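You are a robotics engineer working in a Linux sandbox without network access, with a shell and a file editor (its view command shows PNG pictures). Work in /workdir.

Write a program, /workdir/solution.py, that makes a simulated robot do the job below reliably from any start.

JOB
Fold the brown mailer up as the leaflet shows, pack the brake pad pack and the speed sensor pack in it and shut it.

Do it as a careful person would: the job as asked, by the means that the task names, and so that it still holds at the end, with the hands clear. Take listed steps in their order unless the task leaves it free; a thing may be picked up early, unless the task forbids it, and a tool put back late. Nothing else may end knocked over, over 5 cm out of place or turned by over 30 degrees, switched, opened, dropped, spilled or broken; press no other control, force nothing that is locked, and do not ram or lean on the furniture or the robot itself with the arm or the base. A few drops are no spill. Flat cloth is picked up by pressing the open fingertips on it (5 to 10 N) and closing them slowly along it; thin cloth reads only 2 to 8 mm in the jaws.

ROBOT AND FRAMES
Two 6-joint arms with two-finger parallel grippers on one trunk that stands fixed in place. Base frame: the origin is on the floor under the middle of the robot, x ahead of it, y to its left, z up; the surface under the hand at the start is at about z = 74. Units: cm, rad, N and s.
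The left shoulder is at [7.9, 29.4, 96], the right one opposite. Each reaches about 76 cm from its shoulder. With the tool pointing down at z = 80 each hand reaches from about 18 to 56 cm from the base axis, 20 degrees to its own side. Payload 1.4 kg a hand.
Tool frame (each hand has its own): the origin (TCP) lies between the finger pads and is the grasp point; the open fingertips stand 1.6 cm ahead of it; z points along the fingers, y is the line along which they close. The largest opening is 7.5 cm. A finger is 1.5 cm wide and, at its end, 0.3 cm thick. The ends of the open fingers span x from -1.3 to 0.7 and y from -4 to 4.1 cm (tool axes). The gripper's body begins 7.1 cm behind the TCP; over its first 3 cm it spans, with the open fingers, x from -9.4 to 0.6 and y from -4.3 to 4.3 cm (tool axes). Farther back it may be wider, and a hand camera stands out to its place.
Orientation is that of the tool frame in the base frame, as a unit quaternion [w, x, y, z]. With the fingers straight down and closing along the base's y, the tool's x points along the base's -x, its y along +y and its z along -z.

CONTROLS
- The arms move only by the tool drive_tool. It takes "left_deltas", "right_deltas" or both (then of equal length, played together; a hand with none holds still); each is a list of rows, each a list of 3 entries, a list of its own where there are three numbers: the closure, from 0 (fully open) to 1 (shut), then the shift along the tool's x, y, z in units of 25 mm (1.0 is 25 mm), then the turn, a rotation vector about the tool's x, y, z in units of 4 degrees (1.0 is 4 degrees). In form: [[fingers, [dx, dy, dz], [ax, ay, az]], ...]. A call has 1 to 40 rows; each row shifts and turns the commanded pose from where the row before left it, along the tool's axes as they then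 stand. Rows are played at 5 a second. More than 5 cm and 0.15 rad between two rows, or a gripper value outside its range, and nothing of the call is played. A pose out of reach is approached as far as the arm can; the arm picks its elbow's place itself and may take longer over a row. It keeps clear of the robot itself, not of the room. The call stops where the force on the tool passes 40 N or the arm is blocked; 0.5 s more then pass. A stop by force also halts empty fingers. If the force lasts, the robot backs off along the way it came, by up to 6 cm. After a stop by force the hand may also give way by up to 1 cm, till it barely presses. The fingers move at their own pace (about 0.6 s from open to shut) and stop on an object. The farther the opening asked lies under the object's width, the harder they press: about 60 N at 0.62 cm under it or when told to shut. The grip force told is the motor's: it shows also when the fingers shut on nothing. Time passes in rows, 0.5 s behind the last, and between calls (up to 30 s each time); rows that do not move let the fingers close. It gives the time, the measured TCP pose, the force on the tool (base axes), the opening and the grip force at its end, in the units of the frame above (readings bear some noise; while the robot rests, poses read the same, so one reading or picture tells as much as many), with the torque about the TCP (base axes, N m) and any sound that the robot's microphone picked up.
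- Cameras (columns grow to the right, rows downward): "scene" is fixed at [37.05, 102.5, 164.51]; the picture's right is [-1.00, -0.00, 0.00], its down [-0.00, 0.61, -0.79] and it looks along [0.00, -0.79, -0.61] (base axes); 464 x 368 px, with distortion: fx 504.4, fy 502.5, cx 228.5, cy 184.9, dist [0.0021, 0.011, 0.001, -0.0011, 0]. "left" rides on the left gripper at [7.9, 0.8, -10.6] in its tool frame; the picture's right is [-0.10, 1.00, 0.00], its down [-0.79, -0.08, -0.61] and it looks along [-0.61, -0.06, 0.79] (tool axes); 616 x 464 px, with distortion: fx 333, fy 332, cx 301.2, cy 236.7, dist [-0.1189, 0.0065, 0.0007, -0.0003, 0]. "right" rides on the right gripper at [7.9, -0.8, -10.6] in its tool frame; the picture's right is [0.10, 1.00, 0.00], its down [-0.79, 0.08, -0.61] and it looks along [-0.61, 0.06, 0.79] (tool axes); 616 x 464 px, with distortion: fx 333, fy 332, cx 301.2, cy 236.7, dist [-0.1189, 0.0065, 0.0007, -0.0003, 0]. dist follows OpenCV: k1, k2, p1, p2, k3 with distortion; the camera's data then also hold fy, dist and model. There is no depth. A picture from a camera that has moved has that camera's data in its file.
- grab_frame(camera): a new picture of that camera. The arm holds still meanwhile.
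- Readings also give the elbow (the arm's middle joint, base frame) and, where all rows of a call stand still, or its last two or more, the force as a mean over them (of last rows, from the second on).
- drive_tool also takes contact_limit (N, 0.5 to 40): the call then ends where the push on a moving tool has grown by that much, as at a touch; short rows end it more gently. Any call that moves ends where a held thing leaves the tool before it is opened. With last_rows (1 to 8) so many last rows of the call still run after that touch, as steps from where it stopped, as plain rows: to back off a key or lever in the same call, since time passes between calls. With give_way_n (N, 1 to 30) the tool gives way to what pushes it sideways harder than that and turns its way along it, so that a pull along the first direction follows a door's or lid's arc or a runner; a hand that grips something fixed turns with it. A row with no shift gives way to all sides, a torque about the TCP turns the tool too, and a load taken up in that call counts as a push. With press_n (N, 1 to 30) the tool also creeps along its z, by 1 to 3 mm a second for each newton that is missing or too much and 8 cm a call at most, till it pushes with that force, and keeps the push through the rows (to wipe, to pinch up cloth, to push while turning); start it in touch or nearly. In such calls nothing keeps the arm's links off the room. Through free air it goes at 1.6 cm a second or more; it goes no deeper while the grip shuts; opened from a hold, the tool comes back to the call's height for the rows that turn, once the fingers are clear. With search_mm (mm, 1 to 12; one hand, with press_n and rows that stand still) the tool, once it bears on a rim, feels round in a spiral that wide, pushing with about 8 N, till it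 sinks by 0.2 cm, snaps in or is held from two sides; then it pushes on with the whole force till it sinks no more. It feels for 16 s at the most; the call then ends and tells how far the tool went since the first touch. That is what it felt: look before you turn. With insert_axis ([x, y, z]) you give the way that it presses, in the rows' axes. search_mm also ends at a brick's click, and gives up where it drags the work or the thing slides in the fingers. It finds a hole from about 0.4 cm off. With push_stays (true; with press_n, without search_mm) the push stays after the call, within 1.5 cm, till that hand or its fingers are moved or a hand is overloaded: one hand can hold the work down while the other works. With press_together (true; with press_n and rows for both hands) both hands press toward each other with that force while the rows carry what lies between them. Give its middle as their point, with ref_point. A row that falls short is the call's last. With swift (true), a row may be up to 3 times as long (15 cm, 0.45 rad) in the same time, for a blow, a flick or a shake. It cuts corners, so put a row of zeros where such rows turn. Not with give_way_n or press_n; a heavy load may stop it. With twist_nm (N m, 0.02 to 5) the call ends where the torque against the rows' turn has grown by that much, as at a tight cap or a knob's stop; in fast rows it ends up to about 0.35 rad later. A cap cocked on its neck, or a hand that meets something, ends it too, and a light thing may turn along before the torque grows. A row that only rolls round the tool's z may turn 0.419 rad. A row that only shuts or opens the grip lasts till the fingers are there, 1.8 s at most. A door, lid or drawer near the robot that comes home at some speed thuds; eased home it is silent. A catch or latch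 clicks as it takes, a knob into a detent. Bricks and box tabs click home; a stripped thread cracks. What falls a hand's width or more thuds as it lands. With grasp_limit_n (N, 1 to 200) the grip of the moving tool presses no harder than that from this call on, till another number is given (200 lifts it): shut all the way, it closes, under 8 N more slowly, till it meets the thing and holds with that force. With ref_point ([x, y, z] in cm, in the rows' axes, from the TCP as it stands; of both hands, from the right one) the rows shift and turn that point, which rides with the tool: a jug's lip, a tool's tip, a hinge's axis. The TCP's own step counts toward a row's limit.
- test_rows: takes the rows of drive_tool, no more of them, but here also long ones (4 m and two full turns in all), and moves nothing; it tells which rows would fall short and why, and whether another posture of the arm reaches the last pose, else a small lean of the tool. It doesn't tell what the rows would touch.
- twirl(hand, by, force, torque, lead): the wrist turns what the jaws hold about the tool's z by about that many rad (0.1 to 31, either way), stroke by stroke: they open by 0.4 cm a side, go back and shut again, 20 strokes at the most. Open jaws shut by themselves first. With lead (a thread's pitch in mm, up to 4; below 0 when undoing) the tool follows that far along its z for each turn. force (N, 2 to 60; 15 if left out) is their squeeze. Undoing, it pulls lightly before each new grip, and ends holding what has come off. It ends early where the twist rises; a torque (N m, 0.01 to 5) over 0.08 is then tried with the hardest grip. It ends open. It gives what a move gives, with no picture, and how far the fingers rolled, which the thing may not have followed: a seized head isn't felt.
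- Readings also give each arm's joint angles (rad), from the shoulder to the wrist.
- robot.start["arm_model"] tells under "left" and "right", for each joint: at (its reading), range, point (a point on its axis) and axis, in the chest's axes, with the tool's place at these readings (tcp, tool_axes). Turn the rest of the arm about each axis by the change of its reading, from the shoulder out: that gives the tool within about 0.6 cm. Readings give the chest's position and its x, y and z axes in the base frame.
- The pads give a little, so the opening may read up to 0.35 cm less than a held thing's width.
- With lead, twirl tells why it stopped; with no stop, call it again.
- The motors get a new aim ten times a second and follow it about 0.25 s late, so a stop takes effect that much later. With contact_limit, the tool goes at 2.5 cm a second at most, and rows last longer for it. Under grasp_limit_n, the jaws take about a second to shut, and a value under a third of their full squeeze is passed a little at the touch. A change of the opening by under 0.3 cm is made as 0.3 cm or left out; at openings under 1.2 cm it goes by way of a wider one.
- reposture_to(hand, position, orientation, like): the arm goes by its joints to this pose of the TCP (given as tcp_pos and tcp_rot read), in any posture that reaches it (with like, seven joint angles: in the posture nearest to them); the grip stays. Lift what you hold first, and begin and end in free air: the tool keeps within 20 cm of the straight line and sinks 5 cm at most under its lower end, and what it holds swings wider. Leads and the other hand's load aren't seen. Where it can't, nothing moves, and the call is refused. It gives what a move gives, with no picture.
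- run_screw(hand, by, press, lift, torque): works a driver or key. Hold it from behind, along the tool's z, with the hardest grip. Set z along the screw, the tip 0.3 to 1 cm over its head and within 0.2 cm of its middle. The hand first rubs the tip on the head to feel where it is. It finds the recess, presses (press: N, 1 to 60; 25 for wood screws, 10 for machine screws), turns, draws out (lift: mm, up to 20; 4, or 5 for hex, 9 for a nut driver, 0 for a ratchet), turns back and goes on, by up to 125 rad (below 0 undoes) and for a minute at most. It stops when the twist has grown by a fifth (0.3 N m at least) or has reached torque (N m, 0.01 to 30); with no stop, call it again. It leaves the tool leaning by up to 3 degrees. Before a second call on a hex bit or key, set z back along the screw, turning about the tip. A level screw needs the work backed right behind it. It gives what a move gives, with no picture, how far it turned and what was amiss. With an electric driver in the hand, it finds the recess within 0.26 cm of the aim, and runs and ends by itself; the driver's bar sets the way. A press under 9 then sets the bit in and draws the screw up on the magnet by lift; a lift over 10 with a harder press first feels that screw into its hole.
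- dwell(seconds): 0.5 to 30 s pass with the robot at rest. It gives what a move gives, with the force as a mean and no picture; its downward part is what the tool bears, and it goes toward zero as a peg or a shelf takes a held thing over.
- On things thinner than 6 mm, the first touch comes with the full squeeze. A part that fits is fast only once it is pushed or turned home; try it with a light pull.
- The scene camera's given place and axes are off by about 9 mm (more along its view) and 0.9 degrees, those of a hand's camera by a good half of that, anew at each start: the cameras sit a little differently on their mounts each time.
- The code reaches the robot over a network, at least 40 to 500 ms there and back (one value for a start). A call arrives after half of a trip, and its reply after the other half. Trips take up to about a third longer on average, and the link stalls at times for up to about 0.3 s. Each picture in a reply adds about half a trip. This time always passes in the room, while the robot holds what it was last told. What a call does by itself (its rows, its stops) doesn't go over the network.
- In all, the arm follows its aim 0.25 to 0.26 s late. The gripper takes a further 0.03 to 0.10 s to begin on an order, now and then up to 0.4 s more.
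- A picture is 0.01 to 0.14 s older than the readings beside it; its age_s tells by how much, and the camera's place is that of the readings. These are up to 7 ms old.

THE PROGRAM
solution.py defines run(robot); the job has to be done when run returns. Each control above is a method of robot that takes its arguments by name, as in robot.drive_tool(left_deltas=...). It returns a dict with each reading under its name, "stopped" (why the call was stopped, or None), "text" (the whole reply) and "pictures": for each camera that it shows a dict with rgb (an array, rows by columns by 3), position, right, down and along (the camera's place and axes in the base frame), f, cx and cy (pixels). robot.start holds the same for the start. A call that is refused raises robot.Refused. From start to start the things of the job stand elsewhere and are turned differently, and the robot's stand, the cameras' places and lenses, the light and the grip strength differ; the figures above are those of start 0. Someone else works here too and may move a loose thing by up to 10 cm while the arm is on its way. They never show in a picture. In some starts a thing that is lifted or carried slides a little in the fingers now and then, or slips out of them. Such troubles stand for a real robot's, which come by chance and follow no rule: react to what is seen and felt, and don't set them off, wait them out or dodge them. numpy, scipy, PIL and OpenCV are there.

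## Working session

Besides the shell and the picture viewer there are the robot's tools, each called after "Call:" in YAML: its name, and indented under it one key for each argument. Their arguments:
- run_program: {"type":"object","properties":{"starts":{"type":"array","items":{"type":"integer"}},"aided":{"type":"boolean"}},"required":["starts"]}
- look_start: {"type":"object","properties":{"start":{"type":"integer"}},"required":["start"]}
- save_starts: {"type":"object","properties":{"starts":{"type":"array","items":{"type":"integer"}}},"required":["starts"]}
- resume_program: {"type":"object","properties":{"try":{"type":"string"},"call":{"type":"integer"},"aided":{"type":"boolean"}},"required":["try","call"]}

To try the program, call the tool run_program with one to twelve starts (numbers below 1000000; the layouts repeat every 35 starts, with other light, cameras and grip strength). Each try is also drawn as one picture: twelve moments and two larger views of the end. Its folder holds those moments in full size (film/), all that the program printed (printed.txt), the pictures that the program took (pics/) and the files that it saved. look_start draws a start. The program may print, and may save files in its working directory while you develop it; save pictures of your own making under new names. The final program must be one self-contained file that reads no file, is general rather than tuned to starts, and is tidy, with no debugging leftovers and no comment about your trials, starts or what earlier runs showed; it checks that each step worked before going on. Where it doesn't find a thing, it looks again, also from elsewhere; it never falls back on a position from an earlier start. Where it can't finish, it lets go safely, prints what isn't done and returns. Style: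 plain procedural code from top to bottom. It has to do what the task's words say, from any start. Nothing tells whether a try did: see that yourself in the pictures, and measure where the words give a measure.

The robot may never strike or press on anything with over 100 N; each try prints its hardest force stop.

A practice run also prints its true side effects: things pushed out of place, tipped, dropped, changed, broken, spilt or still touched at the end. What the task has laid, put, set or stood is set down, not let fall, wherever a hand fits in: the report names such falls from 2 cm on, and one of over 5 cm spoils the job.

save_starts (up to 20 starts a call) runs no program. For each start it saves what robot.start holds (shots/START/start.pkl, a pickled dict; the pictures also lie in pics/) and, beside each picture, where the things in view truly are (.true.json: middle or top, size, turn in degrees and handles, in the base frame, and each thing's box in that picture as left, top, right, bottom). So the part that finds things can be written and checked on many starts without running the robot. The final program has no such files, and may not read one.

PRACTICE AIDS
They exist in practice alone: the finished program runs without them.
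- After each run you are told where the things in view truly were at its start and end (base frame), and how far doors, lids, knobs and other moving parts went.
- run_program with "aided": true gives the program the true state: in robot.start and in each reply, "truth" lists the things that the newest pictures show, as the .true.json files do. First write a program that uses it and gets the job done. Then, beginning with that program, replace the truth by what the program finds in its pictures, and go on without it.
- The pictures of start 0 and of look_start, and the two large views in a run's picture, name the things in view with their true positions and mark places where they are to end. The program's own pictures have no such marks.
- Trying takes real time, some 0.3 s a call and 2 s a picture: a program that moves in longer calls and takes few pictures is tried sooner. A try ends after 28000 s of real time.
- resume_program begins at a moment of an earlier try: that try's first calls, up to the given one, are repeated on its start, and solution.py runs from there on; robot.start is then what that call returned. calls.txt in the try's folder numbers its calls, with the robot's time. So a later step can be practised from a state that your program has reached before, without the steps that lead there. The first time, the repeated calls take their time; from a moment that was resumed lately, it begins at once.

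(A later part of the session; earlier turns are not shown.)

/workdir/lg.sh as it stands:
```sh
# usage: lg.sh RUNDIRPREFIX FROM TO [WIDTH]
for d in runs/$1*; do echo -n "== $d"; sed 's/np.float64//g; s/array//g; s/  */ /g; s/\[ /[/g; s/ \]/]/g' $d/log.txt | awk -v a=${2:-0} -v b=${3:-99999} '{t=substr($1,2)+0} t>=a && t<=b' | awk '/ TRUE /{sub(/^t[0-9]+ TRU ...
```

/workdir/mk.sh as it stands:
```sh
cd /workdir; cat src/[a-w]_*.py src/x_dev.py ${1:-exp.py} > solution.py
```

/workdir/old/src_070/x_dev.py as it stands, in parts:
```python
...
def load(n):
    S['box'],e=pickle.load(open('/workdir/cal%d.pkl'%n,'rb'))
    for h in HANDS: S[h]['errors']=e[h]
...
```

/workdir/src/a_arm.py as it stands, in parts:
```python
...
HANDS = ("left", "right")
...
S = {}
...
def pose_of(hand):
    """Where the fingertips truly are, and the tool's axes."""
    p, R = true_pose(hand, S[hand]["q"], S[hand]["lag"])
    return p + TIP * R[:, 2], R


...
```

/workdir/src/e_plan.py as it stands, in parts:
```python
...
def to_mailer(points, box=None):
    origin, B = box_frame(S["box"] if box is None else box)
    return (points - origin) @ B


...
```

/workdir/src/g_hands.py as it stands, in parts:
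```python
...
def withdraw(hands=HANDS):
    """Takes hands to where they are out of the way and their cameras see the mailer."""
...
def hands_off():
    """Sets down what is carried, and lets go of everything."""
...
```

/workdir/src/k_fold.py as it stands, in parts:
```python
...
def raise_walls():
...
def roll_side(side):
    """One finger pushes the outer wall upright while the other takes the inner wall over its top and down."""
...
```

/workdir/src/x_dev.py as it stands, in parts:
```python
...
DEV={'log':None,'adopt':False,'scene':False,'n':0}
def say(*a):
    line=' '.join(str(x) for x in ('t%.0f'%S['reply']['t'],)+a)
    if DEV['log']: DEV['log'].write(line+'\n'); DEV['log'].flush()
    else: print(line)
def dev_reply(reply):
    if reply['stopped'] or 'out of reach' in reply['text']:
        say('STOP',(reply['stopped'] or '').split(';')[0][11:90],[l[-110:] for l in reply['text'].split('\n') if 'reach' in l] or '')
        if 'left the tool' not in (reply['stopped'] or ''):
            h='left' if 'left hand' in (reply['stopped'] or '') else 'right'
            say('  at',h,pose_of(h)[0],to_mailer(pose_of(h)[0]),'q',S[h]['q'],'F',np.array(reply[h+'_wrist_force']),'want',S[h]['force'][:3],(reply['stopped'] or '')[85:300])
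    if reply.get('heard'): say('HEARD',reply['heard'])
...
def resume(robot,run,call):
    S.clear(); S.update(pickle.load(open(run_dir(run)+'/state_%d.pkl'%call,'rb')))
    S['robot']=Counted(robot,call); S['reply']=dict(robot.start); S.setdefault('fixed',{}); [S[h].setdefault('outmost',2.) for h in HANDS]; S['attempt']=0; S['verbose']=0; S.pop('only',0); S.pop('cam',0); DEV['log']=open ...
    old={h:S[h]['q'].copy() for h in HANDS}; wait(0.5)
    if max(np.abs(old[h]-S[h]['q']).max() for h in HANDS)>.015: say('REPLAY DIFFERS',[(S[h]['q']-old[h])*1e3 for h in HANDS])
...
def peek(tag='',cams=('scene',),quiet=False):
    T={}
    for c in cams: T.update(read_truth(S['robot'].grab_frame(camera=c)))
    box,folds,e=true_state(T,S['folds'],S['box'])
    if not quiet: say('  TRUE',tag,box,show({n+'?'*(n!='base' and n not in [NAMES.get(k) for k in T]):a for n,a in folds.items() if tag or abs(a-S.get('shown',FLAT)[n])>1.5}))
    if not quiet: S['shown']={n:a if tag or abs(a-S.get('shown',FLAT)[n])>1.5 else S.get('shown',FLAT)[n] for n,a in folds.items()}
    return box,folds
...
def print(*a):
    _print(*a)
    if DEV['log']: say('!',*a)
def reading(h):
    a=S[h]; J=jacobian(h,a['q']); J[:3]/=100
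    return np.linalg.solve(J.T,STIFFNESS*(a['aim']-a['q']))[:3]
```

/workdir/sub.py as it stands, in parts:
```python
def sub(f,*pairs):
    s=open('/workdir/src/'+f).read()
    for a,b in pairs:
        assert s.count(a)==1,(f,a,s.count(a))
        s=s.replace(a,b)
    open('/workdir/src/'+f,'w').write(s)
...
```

```bash
cd /workdir; sh lg.sh 114_start5 700 1300 220
```

```text
== runs/114_start5
t708 obs317 r 0.83 [40.7 1.2 -92.1] err[-0.2 0.7 0.1] 
t740 STOP row 12 (right hand): the held thing left the tool 
t742 ! lock a side wall: the right hand was held up
t764 obs348 lr 0.92 [40.9 2.1 -88.5] err[-0.7 0.4 0.5] inner+=43/37 fe+=93/89  M348
t764 plan right 0.88 [0. 0. 0.] tilt40 az90 | [0. 0. 0.] tilt90 az-40
t771 obs351 lr 0.89 [40.9 2.2 -88.7] err[-0.8 0.6 0.3] inner+=45/37 fe+=92/89 
t785 obs358 r 0.86 [41. 2.2 -88.7] err[-0.6 0.6 0.1] top+=49/55 inner+=43/37 
t824 STOP row 6 (right hand): the held thing left the tool 
t828 HEARD click, click
t851 obs398 lr 0.95 [40.5 2.8 -90.5] err[-0.7 0.5 0.6]  M398
t851 plan left 1.00 [0. 0. 0.] tilt90 az90 
t862 obs401 lr 0.83 [40.6 2.8 -90.4] err[-0.6 0.6 0.7] inner+=98/94 
t888 obs417 lr 0.92 [40.9 -0.3 -90.5] err[-0.3 0.6 0.9] inner+=98/94  M417
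t888 plan left 0.88 [0. -1. 0.] tilt30 az90 | [0. -1. 0.] tilt45 az90
t896 obs420 lr 0.89 [41.1 -0.4 -90.7] err[-0.2 0.6 0.8] inner+=98/94 
t909 obs427 l 0.74 [41.1 -0.7 -90.8] err[-0.1 0.5 0.5] top+=82/86 
t975 STOP row 2 (left hand): the force on the tool passed its limit at 40 N (the readings 
t975 at left [40.3 8. 74.6] [-8.7 -0.9 0.6] q [-0.6 0.6 2.1 0. 0.2 0.6] F [-0.8 0.4 2.6] want [-0. -1.5 0.] dings are from after the stop); the commanded pose is now the measured one
t975 ! lock a side wall: the left hand was held up
t997 obs481 lr 0.94 [41.1 -1.5 -92.4] err[-0.3 0.5 0.6] top+=82/86 top-=82/70 inner+=98/94 outer-=94/90 fe-=93/90 inner-=97/109  M481
t997 plan left 0.67 [0. 0. 0.] tilt35 az90 | [0. -1. 0.] tilt45 az90
t1006 obs484 lr 0.90 [41.2 -1.5 -92.6] err[-0.3 0.6 0.5] top+=82/86 inner+=98/94 top-=75/70 fe-=93/90 
t1025 obs493 l 0.78 [41.2 -1.3 -93.1] err[-0.2 0.8 0.3] inner+=98/95 top+=82/86 top-=73/70 inner-=105/108 fe-=93/90 
t1056 STOP row 19 (left hand): the force on the tool passed its limit at 41 N (the reading 
t1056 at left [43.3 6.5 80.4] [-7.9 1.7 6.4] q [-0.7 0.5 2.1 -0.1 0.3 0.6] F [-3.6 2.4 6.1] want [-0.1 -1.5 -8.] adings are from after the stop); the commanded pose is now the measured one
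t1056 ! lock a side wall: the left hand was held up
t1077 obs514 lr 0.94 [42.1 -2.2 -97.7] err[-0.3 0.6 0.6] top+=82/85 inner+=98/94 fe-=93/90  M514
t1077 plan left 1.00 [0. 0. 0.] tilt90 az90 
t1089 obs518 lr 0.84 [42. -2.2 -97.7] err[-0.3 0.6 0.7] top+=82/85 inner+=98/94 fe-=93/90 
t1113 obs532 lr 0.90 [41.1 0.2 -89.1] err[-0.3 0.7 0.5] top-=65/70 top+=82/85 fe-=93/90 inner+=98/94  M532
t1113 plan left 0.72 [0. -1. 0.] tilt30 az90 | [0. -1. 0.] tilt45 az90
t1121 obs535 lr 0.87 [41.2 0.2 -89.] err[-0.3 0.7 0.6] top+=82/85 inner+=98/94 
t1138 obs543 l 0.82 [41.1 0.4 -88.9] err[-0.2 1. 0.2] inner+=98/95 top+=82/86 fe-=93/90 
t1169 STOP row 17 (left hand): the force on the tool passed its limit at 40 N (the reading 
t1169 at left [41.2 8.4 80.4] [-8.1 0.2 6.4] q [-0.6 0.4 2.1 0.1 0.3 0.6] F [-2.6 2.2 6.5] want [0. -1.5 -8.] adings are from after the stop); the commanded pose is now the measured one
t1169 ! lock a side wall: the left hand was held up
t1192 obs565 lr 0.87 [41.5 -0.5 -92.5] err[-0.3 0.6 0.8] top+=82/85 fe-=93/89 inner+=98/94  M565
t1192 plan left 0.84 [0. -1. 0.] tilt30 az90 | [0. 0. 0.] tilt45 az90
t1201 obs568 lr 0.86 [41.6 -0.5 -92.8] err[-0.3 0.6 0.6] top+=82/85 inner+=98/94 fe-=93/89 inner-=57/62 
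t1218 obs577 l 0.86 [41.7 -0.5 -92.] err[-0.1 0.6 0.4] inner+=98/95 top+=82/86 top-=62/56 inner-=56/62 
t1243 STOP row 4 (left hand): the held thing left the tool 
t1248 STOP row 3 (left hand): the held thing left the tool 
t1253 HEARD click, click
t1276 obs609 lr 0.91 [41.4 -0.7 -91.7] err[-0.5 0.6 0.6] top+=82/86 top-=70/82 inner+=98/94 fe-=93/90 inner-=106/97  M609
t1276 DONE fold_sides front=89 back=90 lid=2 fe+=90 be+=90 wing+=22 outer+=90 top+=82 inner+=98 fe-=90 be-=90 outer-=90 top-=82 inner-=98 M609
t1276 plan left 0.67 [0. -1. 0.] tilt30 az90 
t1283 pack brake (([41. , 42.3, 73.9]), 20, (1.7), (0.13)) ([41.6, 41.4, 74.8], -160.0)
```

```bash
cd /workdir; ls runs/114_start5 | head -30; awk 'NR>=428 && NR<=470' runs/114_start5/calls.txt | cut -c1-200; cat runs/114_start5/printed.txt | tail -30 | cut -c1-400
```

```text
calls.txt
film
film.png
log.txt
obs_0026.pkl
obs_0036.pkl
obs_0053.pkl
obs_0073.pkl
obs_0076.pkl
obs_0079.pkl
obs_0090.pkl
obs_0112.pkl
obs_0115.pkl
obs_0120.pkl
obs_0138.pkl
obs_0158.pkl
obs_0161.pkl
obs_0173.pkl
obs_0177.pkl
obs_0190.pkl
obs_0193.pkl
obs_0199.pkl
obs_0224.pkl
obs_0227.pkl
obs_0233.pkl
obs_0237.pkl
obs_0239.pkl
obs_0243.pkl
obs_0249.pkl
obs_0258.pkl
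428 914.9 s drive_tool
429 915.8 s drive_tool
430 917.4 s drive_tool
431 918.4 s drive_tool
432 919.3 s drive_tool
433 920.2 s drive_tool
434 921.4 s drive_tool
435 922.7 s drive_tool
436 923.7 s drive_tool
437 924.6 s drive_tool
438 925.7 s drive_tool
439 926.8 s drive_tool
440 928.7 s drive_tool
441 929.6 s drive_tool
442 930.6 s drive_tool
443 931.5 s drive_tool
444 932.5 s drive_tool
445 934.0 s drive_tool
446 934.9 s drive_tool
447 935.9 s drive_tool
448 936.8 s drive_tool
449 937.7 s drive_tool
450 939.3 s drive_tool
451 940.2 s drive_tool
452 941.1 s drive_tool
453 942.0 s drive_tool
454 943.0 s drive_tool
455 944.5 s drive_tool
456 945.4 s drive_tool
457 946.3 s drive_tool
458 947.3 s drive_tool
459 948.2 s drive_tool
460 950.1 s drive_tool
461 952.0 s drive_tool
462 954.0 s drive_tool
463 956.1 s drive_tool
464 959.4 s drive_tool
465 962.0 s drive_tool
466 964.8 s drive_tool
467 967.4 s drive_tool
468 969.3 s drive_tool
469 972.2 s drive_tool
470 974.2 s drive_tool
set the brake pad pack aside: the pack has moved
lock a side wall: the right hand was held up
lock a side wall: the left hand was held up
lock a side wall: the left hand was held up
lock a side wall: the left hand was held up
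```

```bash
cd /workdir; cat sub.py; python3 - <<'E'
exec(open('/workdir/sub.py').read())
sub('x_dev.py',("def dev_reply(reply):\n","""def dev_reply(reply):
    if DEV['log']:
        with open('trace.pkl','ab') as f: pickle.dump(dict(n=S['robot'].n,t=reply['t'],stopped=reply['stopped'],box=S['box'].copy(),**{h:dict(q=S[h]['q'].copy(),aim=S[h]['aim'].copy(),tip=to_mailer(pose_of(h)[0]),want=S[h]['force'].copy(),F=np.array(reply[h+'_wrist_force']),M=np.array(reply[h+'_ft_torque']),op=S[h]['opening'],asked=S[h]['asked'],sq=S[h]['squeeze'],model=reading(h)) for h in HANDS}),f)
"""))
E
cat > trc.py <<'E'
import sys,glob,pickle,numpy as np
np.set_printoptions(precision=1,suppress=True,linewidth=220)
d=glob.glob('/workdir/runs/%s*'%sys.argv[1])[0]; a,b=int(sys.argv[2]),int(sys.argv[3]); hands=[h for h in ('left','right') if h[0] in (sys.argv[4] if len(sys.argv)>4 else 'lr')]
f=open(d+'/trace.pkl','rb')
while True:
    try: r=pickle.load(f)
    except EOFError: break
    if a<=r['t']<=b:
        c,s=np.cos(np.radians(r['box'][2])),np.sin(np.radians(r['box'][2])); B=np.array([[c,-s,0],[s,c,0],[0,0,1]])
        print(('%d t%.0f '%(r['n'],r['t'])+' | '.join('%s %s F%s w%s op%.2f/%.2f sq%.0f'%(h[0],r[h]['tip'],(B.T@r[h]['F']).round(),(B.T@r[h]['want'][:3]).round(),r[h]['op'],r[h]['asked'],r[h]['sq']) for h in hands)+(' STOP '+r['stopped'][11:60] if r['stopped'] else '')).replace('. ',' ').replace('.]',']').replace('  ',' ').replace('  ',' ').replace('[ ','[').replace(' ]',']'))
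E
cat > exp.py <<'E'
def run(robot):
    resume(robot,'114_start5',417)
    try:
        roll_side(-1)
    except Hitch as e: say(e); hands_off()
    withdraw(); peek('end',('left','right'))
E
sh mk.sh
```

```text
def sub(f,*pairs):
    s=open('/workdir/src/'+f).read()
    for a,b in pairs:
        assert s.count(a)==1,(f,a,s.count(a))
        s=s.replace(a,b)
    open('/workdir/src/'+f,'w').write(s)
def cut(f,a,b,new):
    s=open('/workdir/src/'+f).read()
    i=s.index(a); j=s.index(b,i) if b else len(s)
    open('/workdir/src/'+f,'w').write(s[:i]+new+s[j:])
```

Call:
resume_program:
  try: "114_start5"
  call: 417
  aided: true

```text
start 5: the program ran to its end; ended at 993 s after 60 calls; force stops 0; side effects: none; picture: runs/115_start5/film.png
truly, at the start (base frame, cm): brown mailer middle [48.9, -6.0, 74.1], turned -7.0 degrees; brake pad pack middle [33.6, 19.2, 74.8], turned -171.0 degrees; brown mailer inside top [49.0, -5.6, 74.3], turned -7.0 degrees; speed sensor pack middle [41.5, -25.2, 74.8], turned 113.0 degrees; brown mailer left front ear middle [36.5, -13.0, 74.1], turned to -0.0 degrees (shut 90.0, open 0.0); brown mailer left back ear middle [38.5, 3.7, 74.1], turned to 0.0 degrees (shut 90.0, open 0.0); brown mailer left lid wing middle [40.6, 12.1, 74.1], turned to 0.0 degrees (shut 90.0, open 0.0); brown mailer front wall middle [47.9, -14.5, 74.1], turned to 0.0 degrees (shut 90.0, open 0.0); brown mailer left outer wall middle [36.7, -4.6, 74.1], turned to -0.0 degrees (shut 90.0, open 0.0); brown mailer left inner wall middle [30.4, -3.9, 74.1], turned to 0.0 degrees (shut 90.0, open 0.0); brown mailer left wall top middle [33.5, -4.2, 74.1], turned to 0.0 degrees (shut 90.0, open 0.0); brown mailer lid middle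 [50.9, 10.8, 74.1], turned to -0.0 degrees (shut 90.0, open 0.0); brown mailer back wall middle [49.9, 2.5, 74.1], turned to -0.0 degrees (shut 90.0, open 0.0); brown mailer tuck flap middle [51.8, 18.8, 74.1], turned to -0.0 degrees (shut 90.0, open 0.0); brown mailer right front ear middle [59.4, -15.7, 74.1], turned to -0.0 degrees (shut 90.0, open 0.0); brown mailer right outer wall middle [61.1, -7.4, 74.1], turned to -0.0 degrees (shut 90.0, open 0.0)
truly, at the end (base frame, cm): brown mailer middle [41.3, -1.8, 74.1], turned -93.0 degrees; brake pad pack middle [41.6, 41.4, 74.8], turned -160.0 degrees; brown mailer inside top [41.7, -1.8, 74.3], turned -93.0 degrees; speed sensor pack middle [39.8, -42.2, 74.8], turned -21.0 degrees; brown mailer right lid wing middle [46.1, -12.2, 85.6], turned to 19.9 degrees (shut 90.0, open 0.0); brown mailer left lid wing middle [47.8, 8.2, 85.5], turned to 0.4 degrees (shut 90.0, open 0.0); brown mailer right wall top middle [40.9, -10.8, 80.0], turned to 85.1 degrees (shut 90.0, open 0.0); brown mailer left wall top middle [41.8, 7.2, 80.0], turned to 80.9 degrees (shut 90.0, open 0.0); brown mailer tuck flap middle [47.6, -2.1, 93.5], turned to 0.1 degrees (shut 90.0, open 0.0); brown mailer right outer wall middle [40.9, -11.1, 77.1], turned to 89.5 degrees (shut 90.0, open 0.0); brown mailer right inner wall middle [40.9, -10.4, 77.2], turned to 94.1 degrees (shut 90.0, open 0.0); brown mailer right front ear middle [37.7, -10.6, 76.9], turned to 89.5 degrees (shut 90.0, open 0.0); brown mailer right back ear middle [44.1, -11.0, 77.0], turned to 89.5 degrees (shut 90.0, open 0.0); brown mailer left outer wall middle [41.8, 7.5, 77.1], turned to 89.6 degrees (shut 90.0, open 0.0); brown mailer left front ear middle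 [38.6, 7.4, 76.9], turned to 89.5 degrees (shut 90.0, open 0.0); brown mailer left inner wall middle [41.7, 6.8, 77.2], turned to 98.3 degrees (shut 90.0, open 0.0)
truly, parts that move: brown mailer left front ear turns from 90 (shut) to 0 (open) degrees: -0 at the start, -17.1 to 168.5 on the way, 89.5 at the end; brown mailer left back ear turns from 90 (shut) to 0 (open) degrees: 0 at the start, -0.2 to 158.3 on the way, 89.5 at the end; brown mailer left lid wing turns from 90 (shut) to 0 (open) degrees: 0 at the start, 0 to 0.5 on the way, 0.4 at the end; brown mailer front wall turns from 90 (shut) to 0 (open) degrees: 0 at the start, -9.5 to 144.2 on the way, 89.7 at the end; brown mailer left outer wall turns from 90 (shut) to 0 (open) degrees: -0 at the start, -1.2 to 90.5 on the way, 89.6 at the end; brown mailer left inner wall turns from 90 (shut) to 0 (open) degrees: 0 at the start, 0 to 106.9 on the way, 98.3 at the end; brown mailer left wall top turns from 90 (shut) to 0 (open) degrees: 0 at the start, 0 to 99.5 on the way, 80.9 at the end; brown mailer lid turns from 90 (shut) to 0 (open) degrees: -0 at the start, -2.1 to 0.4 on the way, -1.6 at the end
```

```bash
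cd /workdir; sh lg.sh 115; python3 trc.py 115 905 990
```

```text
== runs/115_start5
t890 plan left 0.88 [0. -1. 0.] tilt30 az90 | [0. -1. 0.] tilt45 az90
t897 obs421 lr 0.87 [41.1 -0.4 -90.7] err[-0.2 0.6 0.8] inner+=98/94 
t910 obs428 l 0.74 [41.1 -0.6 -90.8] err[-0.1 0.4 0.3] top+=82/85 
t969 HEARD click, click => end [41.3 -1.8 -92.8] front?=90 back?=89 fe+=90 be+=90 wing+=20 outer+=90 top+=85 inner+=94 fe-=90 be-?=87 outer-=90 top-=81 inner-=98
426 t905 l [-26.9 -3.8 24.7] F[1 -2 1] w[0 0 0] op7.48/7.50 sq0 | r [9.2 -1.5 2.5] F[1 -1 9] w[0 0 -14] op0.86/0.00 sq47
427 t910 l [-25.9 -0.9 4] F[-2 -0 3] w[0 0 0] op1.96/2.00 sq0 | r [9.2 -1.5 2.5] F[1 -2 10] w[0 0 -14] op0.86/0.00 sq47
429 t915 l [-11.7 -0.9 6.9] F[-2 0 5] w[2 0 0] op6.96/7.20 sq0 | r [9 -1.5 2.5] F[0 -1 10] w[0 0 -14] op0.86/0.00 sq47
430 t916 l [-11.7 -0.9 6.9] F[-3 0 4] w[2 0 0] op6.96/7.20 sq0 | r [9.1 -1.6 2.5] F[-5 3 8] w[0 0 -14] op0.86/0.00 sq47
431 t918 l [-10.2 -1 6.3] F[-6 -4 6] w[1 0 0] op7.24/7.00 sq0 | r [9.1 -1.6 2.6] F[-6 4 8] w[0 0 -14] op0.86/0.00 sq47
432 t919 l [-9.4 -0.7 6.2] F[-6 -6 7] w[1 0 0] op7.24/7.00 sq0 | r [9.2 -1.7 2.5] F[-4 3 9] w[0 0 -14] op0.86/0.00 sq47
433 t920 l [-8.4 -0.3 6.1] F[-6 -5 6] w[2 0 -0] op6.52/6.50 sq0 | r [9.2 -1.6 2.5] F[-4 3 8] w[0 0 -14] op0.86/0.00 sq47
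434 t921 l [-7.8 -0.3 6.1] F[-4 2 6] w[2 0 -0] op6.52/6.50 sq0 | r [9.3 -1.6 2.5] F[-5 4 8] w[0 0 -14] op0.86/0.00 sq47
435 t922 l [-8.1 -0.2 6.2] F[1 2 5] w[2 0 -0] op6.52/6.50 sq1 | r [9.3 -1.6 2.5] F[-5 2 9] w[0 0 -14] op0.86/0.00 sq46
436 t923 l [-8 -0.6 6.1] F[-0 1 6] w[2 0 -0] op6.52/6.50 sq0 | r [9.3 -1.6 2.5] F[-4 3 8] w[0 0 -14] op0.86/0.00 sq47
437 t924 l [-8 -1 5.9] F[-1 1 6] w[2 0 -0] op6.54/6.50 sq1 | r [9.4 -1.7 2.5] F[-4 3 8] w[0 0 -14] op0.86/0.00 sq47
438 t925 l [-7.4 -0.4 5.9] F[-2 -1 -4] w[2 0 -1] op5.84/5.80 sq0 | r [9.4 -1.6 2.5] F[-5 2 9] w[0 0 -14] op0.86/0.00 sq47
439 t926 l [-7.3 -0.4 5.6] F[-2 1 4] w[2 0 -1] op5.84/5.80 sq2 | r [9.4 -1.6 2.5] F[-5 3 8] w[0 0 -14] op0.86/0.00 sq47
440 t927 l [-7.3 -0.5 5.5] F[-1 1 5] w[2 0 -1] op5.86/5.80 sq1 | r [9.4 -1.6 2.5] F[-3 2 10] w[0 0 -14] op0.86/0.00 sq47
441 t928 l [-7.5 -0.5 5.5] F[1 1 5] w[2 0 -1] op5.84/5.80 sq1 | r [9.4 -1.6 2.5] F[-4 3 9] w[0 0 -14] op0.86/0.00 sq48
442 t930 l [-7.4 -0.7 5.4] F[-2 -7 6] w[2 0 -1] op5.84/5.80 sq1 | r [9.4 -1.6 2.5] F[-4 2 8] w[0 0 -14] op0.86/0.00 sq47
443 t931 l [-7.1 -0.5 5.1] F[-2 -0 -4] w[2 0 -1] op5.02/5.10 sq1 | r [9.4 -1.7 2.5] F[-4 2 9] w[0 0 -14] op0.86/0.00 sq48
444 t932 l [-7.1 -0.6 4.9] F[-2 1 4] w[2 0 -1] op5.02/5.10 sq1 | r [9.4 -1.7 2.5] F[-4 3 10] w[0 0 -14] op0.86/0.00 sq47
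445 t933 l [-7.2 -0.6 4.8] F[-2 1 6] w[2 0 -1] op5.02/5.10 sq1 | r [9.4 -1.6 2.5] F[-4 3 9] w[0 0 -14] op0.86/0.00 sq48
446 t934 l [-7.2 -0.5 4.8] F[-1 1 6] w[2 0 -1] op5.02/5.10 sq0 | r [9.4 -1.6 2.5] F[-5 2 8] w[0 0 -14] op0.86/0.00 sq47
447 t935 l [-7.3 -0.8 4.5] F[-2 0 5] w[2 0 -1] op5.02/5.10 sq1 | r [9.4 -1.6 2.5] F[-4 2 8] w[0 0 -14] op0.86/0.00 sq47
448 t937 l [-7.1 -0.7 4] F[-6 -7 5] w[2 0 -1] op4.28/4.30 sq1 | r [9.5 -1.6 2.5] F[-4 2 8] w[0 0 -14] op0.86/0.00 sq47
449 t938 l [-7.1 -0.8 3.8] F[-2 -0 7] w[2 0 -1] op4.28/4.30 sq1 | r [9.5 -1.6 2.5] F[-4 3 8] w[0 0 -14] op0.86/0.00 sq47
450 t939 l [-7.2 -0.7 3.7] F[0 -1 7] w[2 0 -1] op4.28/4.30 sq1 | r [9.5 -1.6 2.5] F[-3 2 8] w[0 0 -14] op0.86/0.00 sq47
451 t940 l [-7 -0.6 3.7] F[-1 -2 6] w[2 0 -1] op4.28/4.30 sq1 | r [9.5 -1.6 2.5] F[-3 2 9] w[0 0 -14] op0.86/0.00 sq47
452 t941 l [-7.1 -0.6 3.7] F[1 -2 6] w[2 0 -1] op4.28/4.30 sq1 | r [9.5 -1.6 2.5] F[-3 2 9] w[0 0 -14] op0.86/0.00 sq47
453 t943 l [-7.2 -0.4 3.1] F[-8 -7 4] w[2 0 -1] op3.32/3.30 sq2 | r [9.6 -1.6 2.5] F[-3 2 8] w[0 0 -14] op0.86/0.00 sq47
454 t944 l [-7.3 -0.5 2.8] F[-5 -4 6] w[2 0 -1] op3.30/3.30 sq1 | r [9.6 -1.6 2.5] F[-3 2 9] w[0 0 -14] op0.86/0.00 sq47
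455 t944 l [-7.2 -0.5 2.7] F[-1 1 6] w[2 0 -1] op3.28/3.30 sq1 | r [9.6 -1.6 2.5] F[-4 3 8] w[0 0 -14] op0.86/0.00 sq47
456 t946 l [-7.4 -0.6 2.6] F[6 7 -2] w[2 0 -1] op3.28/3.30 sq1 | r [9.6 -1.6 2.5] F[-3 2 9] w[0 0 -14] op0.86/0.00 sq47
457 t946 l [-7.4 -0.7 2.5] F[6 5 -2] w[2 0 -1] op3.28/3.30 sq1 | r [9.6 -1.6 2.5] F[-3 2 8] w[0 0 -14] op0.86/0.00 sq47
458 t948 l [-7.7 -0.7 2.7] F[-7 -6 3] w[2 0 0] op2.44/2.50 sq2 | r [9.6 -1.6 2.5] F[-4 2 8] w[0 0 -14] op0.86/0.00 sq47
459 t950 l [-8 -0.6 3] F[6 6 -4] w[2 0 2] op2.04/1.90 sq14 | r [9.8 -1.6 2.5] F[-2 1 8] w[0 0 -14] op0.88/0.00 sq47
460 t952 l [-8.2 -0.3 3.3] F[5 7 -5] w[2 0 3] op1.56/1.40 sq14 | r [9.8 -1.6 2.5] F[-2 1 9] w[0 0 -14] op0.88/0.00 sq48
461 t954 l [-8.3 -0.4 3.3] F[5 6 -5] w[2 0 0] op1.24/1.00 sq16 | r [9.8 -1.6 2.5] F[-2 1 10] w[0 0 -14] op0.88/0.00 sq48
462 t956 l [-8.3 -0.5 2.5] F[-1 -3 19] w[2 0 -4] op1.20/1.00 sq14 | r [9.7 -1.6 2.5] F[-2 2 7] w[0 0 -14] op0.86/0.00 sq47
463 t959 l [-8.3 -0.5 2.4] F[-3 -3 20] w[2 0 -8] op1.20/1.00 sq14 | r [9.7 -1.6 2.5] F[-3 3 8] w[0 0 -14] op0.88/0.00 sq47
464 t961 l [-8.2 -0.4 1.4] F[-2 -3 6] w[2 0 0] op1.34/1.40 sq10 | r [9.8 -1.6 2.5] F[-3 2 8] w[0 0 -14] op0.86/0.00 sq47
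465 t964 l [-8.4 -0.8 3] F[0 1 -5] w[2 0 0] op1.52/1.40 sq0 | r [9.7 -1.7 2.5] F[-3 1 8] w[0 0 -14] op0.88/0.00 sq47
466 t966 l [-8.6 -1.1 3] F[7 4 0] w[2 0 0] op0.88/0.50 sq35 | r [9.7 -1.7 2.5] F[-3 2 9] w[0 0 -14] op0.88/0.00 sq48
467 t969 l [-8.6 -1.4 0.5] F[-0 -4 8] w[2 0 -4] op0.96/0.92 sq6 | r [9.8 -1.7 2.5] F[-1 3 7] w[0 0 -14] op0.88/0.00 sq47
468 t971 l [-8.6 -1.3 0.6] F[-0 -3 2] w[0 0 0] op0.96/0.92 sq7 | r [9.8 -1.7 2.5] F[-2 1 10] w[0 0 -14] op0.88/0.00 sq47
469 t972 l [-9.6 -1.2 0.6] F[-3 -4 3] w[0 0 0] op2.94/3.00 sq0 | r [9.8 -1.7 2.5] F[-2 2 9] w[0 0 -14] op0.86/0.00 sq47
470 t974 l [-8.9 -3.8 6.5] F[4 7 -3] w[0 0 0] op2.96/3.00 sq0 | r [9.8 -1.7 2.5] F[-2 0 9] w[0 0 -14] op0.86/0.00 sq47
471 t975 l [-9.3 -4.3 6.3] F[5 6 -4] w[0 0 0] op2.96/3.00 sq0 | r [9.7 -1.1 2.9] F[-0 0 1] w[0 0 0] op0.86/0.00 sq47
472 t977 l [-9.3 -4.3 6.3] F[5 6 -2] w[0 0 0] op2.96/3.00 sq0 | r [9.8 -1.1 2.9] F[-1 1 -3] w[0 0 0] op3.48/3.50 sq0
473 t978 l [-9.4 -4.3 6.2] F[4 6 -2] w[0 0 0] op2.96/3.00 sq0 | r [9.6 -5.9 7.6] F[-4 5 -3] w[0 0 0] op3.48/3.50 sq0
474 t985 l [-26.8 -3.2 24.9] F[6 -5 -1] w[0 0 0] op7.50/7.50 sq0 | r [10.1 -6.2 7.3] F[-3 6 -3] w[0 0 0] op3.48/3.50 sq0
```

```bash
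cd /workdir; sed -i 's/,417)/,481)/' exp.py; sh mk.sh; awk 'NR>=493 && NR<=508' runs/114_start5/calls.txt | tr '\n' ';'
```

```text
493 1024.9 s grab_frame;494 1026.6 s drive_tool;495 1027.5 s drive_tool;496 1028.5 s drive_tool;497 1029.4 s drive_tool;498 1031.3 s drive_tool;499 1035.3 s drive_tool;500 1039.0 s drive_tool;501 1042.8 s drive_tool;502 1046.5 s drive_tool;503 1051.5 s drive_tool;504 1055.8 s drive_tool;505 1056.8 s drive_tool;506 1058.3 s drive_tool;507 1059.8 s drive_tool;508 1060.8 s drive_tool;
```

Call:
resume_program:
  try: "114_start5"
  call: 481

```text
start 5: the program ran to its end; ended at 1079 s after 40 calls; force stops 1, the hardest at 40 N; side effects: none; picture: runs/116_start5/film.png
truly, at the start (base frame, cm): brown mailer middle [48.9, -6.0, 74.1], turned -7.0 degrees; brake pad pack middle [33.6, 19.2, 74.8], turned -171.0 degrees; brown mailer inside top [49.0, -5.6, 74.3], turned -7.0 degrees; speed sensor pack middle [41.5, -25.2, 74.8], turned 113.0 degrees; brown mailer left front ear middle [36.5, -13.0, 74.1], turned to -0.0 degrees (shut 90.0, open 0.0); brown mailer left back ear middle [38.5, 3.7, 74.1], turned to 0.0 degrees (shut 90.0, open 0.0); brown mailer left lid wing middle [40.6, 12.1, 74.1], turned to 0.0 degrees (shut 90.0, open 0.0); brown mailer front wall middle [47.9, -14.5, 74.1], turned to 0.0 degrees (shut 90.0, open 0.0); brown mailer left outer wall middle [36.7, -4.6, 74.1], turned to -0.0 degrees (shut 90.0, open 0.0); brown mailer left inner wall middle [30.4, -3.9, 74.1], turned to 0.0 degrees (shut 90.0, open 0.0); brown mailer left wall top middle [33.5, -4.2, 74.1], turned to 0.0 degrees (shut 90.0, open 0.0); brown mailer lid middle [50.9, 10.8, 74.1], turned to -0.0 degrees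 (shut 90.0, open 0.0); brown mailer back wall middle [49.9, 2.5, 74.1], turned to -0.0 degrees (shut 90.0, open 0.0); brown mailer tuck flap middle [51.8, 18.8, 74.1], turned to -0.0 degrees (shut 90.0, open 0.0); brown mailer right front ear middle [59.4, -15.7, 74.1], turned to -0.0 degrees (shut 90.0, open 0.0); brown mailer right outer wall middle [61.1, -7.4, 74.1], turned to -0.0 degrees (shut 90.0, open 0.0)
truly, at the end (base frame, cm): brown mailer middle [41.3, -2.4, 74.1], turned -94.0 degrees; brake pad pack middle [41.6, 41.4, 74.8], turned -160.0 degrees; brown mailer inside top [41.7, -2.4, 74.3], turned -94.0 degrees; speed sensor pack middle [39.8, -42.2, 74.8], turned -21.0 degrees; brown mailer right lid wing middle [45.9, -12.9, 85.6], turned to 19.9 degrees (shut 90.0, open 0.0); brown mailer left lid wing middle [48.0, 7.5, 85.5], turned to 0.3 degrees (shut 90.0, open 0.0); brown mailer right wall top middle [40.7, -11.4, 80.0], turned to 85.9 degrees (shut 90.0, open 0.0); brown mailer tuck flap middle [47.7, -2.8, 93.5], turned to 0.1 degrees (shut 90.0, open 0.0); brown mailer left wall top middle [42.0, 6.6, 80.0], turned to 80.5 degrees (shut 90.0, open 0.0); brown mailer right outer wall middle [40.7, -11.7, 77.1], turned to 89.5 degrees (shut 90.0, open 0.0); brown mailer right inner wall middle [40.7, -11.0, 77.1], turned to 93.4 degrees (shut 90.0, open 0.0); brown mailer right front ear middle [37.6, -11.2, 76.9], turned to 89.5 degrees (shut 90.0, open 0.0); brown mailer right back ear middle [43.9, -11.6, 77.0], turned to 89.5 degrees (shut 90.0, open 0.0); brown mailer left front ear middle [38.8, 6.8, 76.9], turned to 89.5 degrees (shut 90.0, open 0.0); brown mailer left outer wall middle [42.0, 6.9, 77.1], turned to 89.6 degrees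 (shut 90.0, open 0.0); brown mailer lid middle [47.3, -2.8, 85.4], turned to -1.7 degrees (shut 90.0, open 0.0)
truly, parts that move: brown mailer left front ear turns from 90 (shut) to 0 (open) degrees: -0 at the start, -0 to 93.1 on the way, 89.5 at the end; brown mailer left back ear turns from 90 (shut) to 0 (open) degrees: 0 at the start, 0 to 90.3 on the way, 89.5 at the end; brown mailer left lid wing turns from 90 (shut) to 0 (open) degrees: 0 at the start, 0 to 0.4 on the way, 0.3 at the end; brown mailer front wall turns from 90 (shut) to 0 (open) degrees: 0 at the start, 0 to 89.7 on the way, 89.7 at the end; brown mailer left outer wall turns from 90 (shut) to 0 (open) degrees: -0 at the start, -0 to 90.5 on the way, 89.6 at the end; brown mailer left inner wall turns from 90 (shut) to 0 (open) degrees: 0 at the start, 0 to 110.9 on the way, 98.7 at the end; brown mailer left wall top turns from 90 (shut) to 0 (open) degrees: 0 at the start, 0 to 99.6 on the way, 80.5 at the end; brown mailer lid turns from 90 (shut) to 0 (open) degrees: -0 at the start, -1.9 to -0 on the way, -1.7 at the end
```

```bash
cd /workdir; sh lg.sh 116; python3 trc.py 116 1020 1100
```

```text
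== runs/116_start5
t999 plan left 0.74 [0. -1. 0.] tilt30 az90 | [0. -1. 0.] tilt45 az90
t1006 obs485 lr 0.90 [41.2 -1.5 -92.5] 
t1025 obs494 l 0.76 [41. -1.4 -92.5] 
t1037 STOP row 4 (left hand): the held thing left the tool 
t1056 HEARD click, click => end [41. -1.4 -92.5] front?=89 back?=87 fe+?=90 be+?=90 wing+?=19 outer+?=90 top+?=82 inner+?=98 fe-?=93 be-?=88 outer-?=90 top-?=82 inner-?=9
493 t1025 l [-7.8 -1 8.6] F[-5 -7 1] w[0 0 0] op3.00/3.00 sq0 | r [9.1 -1.7 2.5] F[-0 1 10] w[0 0 -14] op0.86/0.00 sq57
495 t1027 l [-8.1 -1.2 6.7] F[-1 -1 5] w[0 0 0] op3.00/3.00 sq0 | r [9.2 -1.5 2.5] F[1 1 10] w[0 0 -14] op0.86/0.00 sq58
496 t1028 l [-8 -1.1 6.7] F[-4 -5 1] w[0 0 0] op3.00/3.00 sq0 | r [9.2 -1.5 2.5] F[-0 1 10] w[0 0 -14] op0.86/0.00 sq57
497 t1029 l [-7.9 -1 7] F[-6 -6 0] w[0 0 0] op3.00/3.00 sq0 | r [9.2 -1.5 2.5] F[1 0 10] w[0 0 -14] op0.86/0.00 sq57
498 t1030 l [-7.9 -1.1 7.1] F[-6 -5 0] w[0 0 0] op3.00/3.00 sq0 | r [9.3 -1.6 2.4] F[-3 5 7] w[0 0 -14] op0.86/0.00 sq57
499 t1032 l [-8.1 -1.2 2.8] F[-0 1 4] w[0 0 0] op3.00/3.00 sq0 | r [9.3 -1.5 2.5] F[-3 5 6] w[0 0 -14] op0.86/0.00 sq57
500 t1034 l [-8 -0.9 2.6] F[-2 -3 4] w[1 -0 0] op2.44/2.50 sq1 | r [9.3 -1.5 2.5] F[-3 4 6] w[0 0 -14] op0.86/0.00 sq58
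501 t1036 l [-8.2 -0.8 2.9] F[6 8 -6] w[1 -0 2] op1.86/1.90 sq1 | r [9.4 -1.6 2.4] F[-3 5 7] w[0 0 -14] op0.86/0.00 sq57
502 t1037 l [-8.3 -0.9 3] F[1 -0 -0] w[1 -0 3] op1.40/1.40 sq3 | r [9.5 -1.3 2.7] F[0 -1 1] w[0 0 -14] op0.86/0.00 sq57 STOP row 4 (left hand): the held thing left the tool; 
503 t1039 l [-8.5 -0.9 3] F[1 -0 -1] w[0 0 0] op1.40/1.40 sq4 | r [9.3 -1.6 2.4] F[-1 3 8] w[0 0 -14] op0.86/0.00 sq57
504 t1040 l [-8.2 -0.7 3.3] F[-3 -3 -5] w[1 -0 3] op1.40/1.40 sq4 | r [9.3 -1.6 2.4] F[0 2 7] w[0 0 -14] op0.86/0.00 sq57
505 t1042 l [-8.5 -0.8 3.1] F[5 7 1] w[1 -0 0] op1.08/1.00 sq5 | r [9.4 -1.7 2.4] F[-1 3 6] w[0 0 -14] op0.86/0.00 sq57
506 t1045 l [-8.5 -0.7 1.4] F[0 -1 10] w[1 -0 -4] op1.06/1.00 sq5 | r [9.4 -1.7 2.4] F[-2 2 6] w[0 0 -14] op0.86/0.00 sq57
507 t1047 l [-8.5 -0.8 1] F[1 3 9] w[1 -0 -8] op1.06/1.00 sq5 | r [9.4 -1.7 2.4] F[-1 3 7] w[0 0 -14] op0.86/0.00 sq57
508 t1049 l [-8.3 -1 1] F[-5 -4 1] w[1 -0 0] op1.48/1.40 sq1 | r [9.4 -1.7 2.4] F[-1 2 8] w[0 0 -14] op0.86/0.00 sq56
509 t1051 l [-8.3 -0.7 3.2] F[-0 1 -6] w[1 -0 0] op1.46/1.40 sq1 | r [9.4 -1.7 2.4] F[-1 3 7] w[0 0 -14] op0.86/0.00 sq57
510 t1053 l [-8.6 -0.7 3.1] F[6 8 -1] w[1 -0 0] op0.86/0.50 sq36 | r [9.4 -1.7 2.4] F[-2 3 7] w[0 0 -14] op0.86/0.00 sq58
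511 t1056 l [-8.5 -0.7 1.6] F[-2 -3 10] w[1 -0 -4] op0.96/0.92 sq6 | r [9.4 -1.7 2.4] F[-2 2 6] w[0 0 -14] op0.86/0.00 sq57
512 t1057 l [-8.5 -0.5 1.7] F[1 2 2] w[0 0 0] op0.96/0.92 sq6 | r [9.4 -1.7 2.5] F[-0 1 8] w[0 0 -14] op0.86/0.00 sq57
513 t1058 l [-8.6 -0.5 1.7] F[1 1 1] w[0 0 0] op2.96/3.00 sq0 | r [9.4 -1.7 2.5] F[-1 2 7] w[0 0 -14] op0.86/0.00 sq57
514 t1060 l [-8.4 -3.7 7.5] F[4 6 -3] w[0 0 0] op2.96/3.00 sq0 | r [9.4 -1.7 2.5] F[-2 2 7] w[0 0 -14] op0.86/0.00 sq57
515 t1062 l [-8.6 -4 7.3] F[4 7 -3] w[0 0 0] op2.96/3.00 sq0 | r [9.3 -1.2 2.8] F[0 0 -1] w[0 0 0] op0.86/0.00 sq57
516 t1063 l [-8.6 -4 7.3] F[5 6 -2] w[0 0 0] op2.96/3.00 sq0 | r [9.5 -1.5 2.7] F[1 0 -2] w[0 0 0] op3.48/3.50 sq0
517 t1065 l [-8.6 -4 7.4] F[4 6 -2] w[0 0 0] op2.96/3.00 sq0 | r [9 -6.1 7.4] F[-4 5 -2] w[0 0 0] op3.48/3.50 sq0
518 t1071 l [-26.5 -4.3 24.9] F[6 -5 -1] w[0 0 0] op7.50/7.50 sq0 | r [9.3 -6.4 7.3] F[-4 5 -3] w[0 0 0] op3.48/3.50 sq0
519 t1078 l [-26.7 -4.2 25] F[5 -5 0] w[0 0 0] op7.50/7.50 sq0 | r [25 -0.5 24.9] F[-5 -4 -2] w[0 0 0] op7.48/7.50 sq0
```

```bash
cd /workdir; cat > exp.py <<'E'
def run(robot):
    resume(robot,'114_start6',127)
    S.update(verbose=2,only='none')
    try:
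        raise_walls()
    except Hitch as e: say(e); hands_off()
    withdraw(); peek('end',('left','right'))
E
sh mk.sh
```

```text
(no output)
```

Call:
resume_program:
  try: "114_start6"
  call: 127

```text
start 6: the program ran to its end; ended at 396 s after 66 calls; force stops 0; side effects: none; picture: runs/117_start6/film.png
truly, at the start (base frame, cm): brown mailer middle [43.7, -11.3, 74.1], turned -117.0 degrees; brake pad pack middle [55.4, 14.2, 74.8], turned -55.0 degrees; brown mailer inside top [44.1, -11.5, 74.3], turned -117.0 degrees; speed sensor pack middle [52.9, -39.2, 74.8], turned 157.0 degrees; brown mailer right inner wall middle [35.2, -27.9, 74.1], turned to 0.0 degrees (shut 90.0, open 0.0); folded riding shorts middle [48.8, 69.0, 76.4], turned -89.0 degrees; brown mailer right wall top middle [36.7, -25.1, 74.1], turned to 0.0 degrees (shut 90.0, open 0.0); folded riding shorts middle [48.1, 69.3, 74.8], turned -91.0 degrees; brown mailer right outer wall middle [38.1, -22.2, 74.1], turned to -0.0 degrees (shut 90.0, open 0.0); brown mailer right back ear middle [46.0, -25.4, 74.1], turned to 0.0 degrees (shut 90.0, open 0.0)
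truly, at the end (base frame, cm): brown mailer middle [43.7, 0.1, 74.1], turned 152.0 degrees; brake pad pack middle [38.5, 41.8, 74.8], turned 20.0 degrees; brown mailer inside top [43.5, -0.2, 74.3], turned 152.0 degrees; speed sensor pack middle [36.1, -47.7, 74.8], turned 150.0 degrees; brown mailer tuck flap middle [37.3, -11.8, 91.8], turned to 0.1 degrees (shut 90.0, open 0.0); brown mailer left lid wing middle [47.9, -13.8, 84.6], turned to 0.4 degrees (shut 90.0, open 0.0); brown mailer lid middle [38.9, -8.9, 84.5], turned to -0.0 degrees (shut 90.0, open 0.0); brown mailer right front ear middle [36.9, 11.7, 76.6], turned to 0.1 degrees (shut 90.0, open 0.0); brown mailer right lid wing middle [29.8, -4.0, 84.6], turned to 0.5 degrees (shut 90.0, open 0.0); brown mailer left back ear middle [50.6, -11.3, 76.7], turned to 0.7 degrees (shut 90.0, open 0.0); brown mailer back wall middle [40.5, -5.9, 76.8], turned to 66.1 degrees (shut 90.0, open 0.0); brown mailer front wall middle [47.0, 6.3, 76.7], turned to 62.0 degrees (shut 90.0, open 0.0); brown mailer right inner wall middle [27.3, 9.0, 74.2], turned to -0.0 degrees (shut 90.0, open 0.0); brown mailer right wall top middle [30.1, 7.5, 74.2], turned to -0.0 degrees (shut 90.0, open 0.0); brown mailer right outer wall middle [32.9, 5.9, 74.2], turned to 0.5 degrees (shut 90.0, open 0.0); brown mailer right back ear middle [30.4, -0.4, 76.7], turned to 0.2 degrees (shut 90.0, open 0.0)
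truly, parts that move: brown mailer right inner wall turns from 90 (shut) to 0 (open) degrees: 0 at the start, 0 to 0 on the way, -0 at the end; brown mailer right wall top turns from 90 (shut) to 0 (open) degrees: 0 at the start, 0 to 0 on the way, -0 at the end; brown mailer right outer wall turns from 90 (shut) to 0 (open) degrees: -0 at the start, -2.8 to 2.7 on the way, 0.5 at the end; brown mailer right back ear turns from 90 (shut) to 0 (open) degrees: 0 at the start, -0.6 to 0.8 on the way, 0.2 at the end; brown mailer left front ear turns from 90 (shut) to 0 (open) degrees: -0 at the start, -0 to 0.2 on the way, 0.2 at the end; brown mailer front wall turns from 90 (shut) to 0 (open) degrees: 0 at the start, -22.9 to 116.1 on the way, 62 at the end; brown mailer left outer wall turns from 90 (shut) to 0 (open) degrees: -0 at the start, -2.9 to 3.5 on the way, 0 at the end; brown mailer left wall top turns from 90 (shut) to 0 (open) degrees: 0 at the start, 0 to 0 on the way, -0 at the end
```

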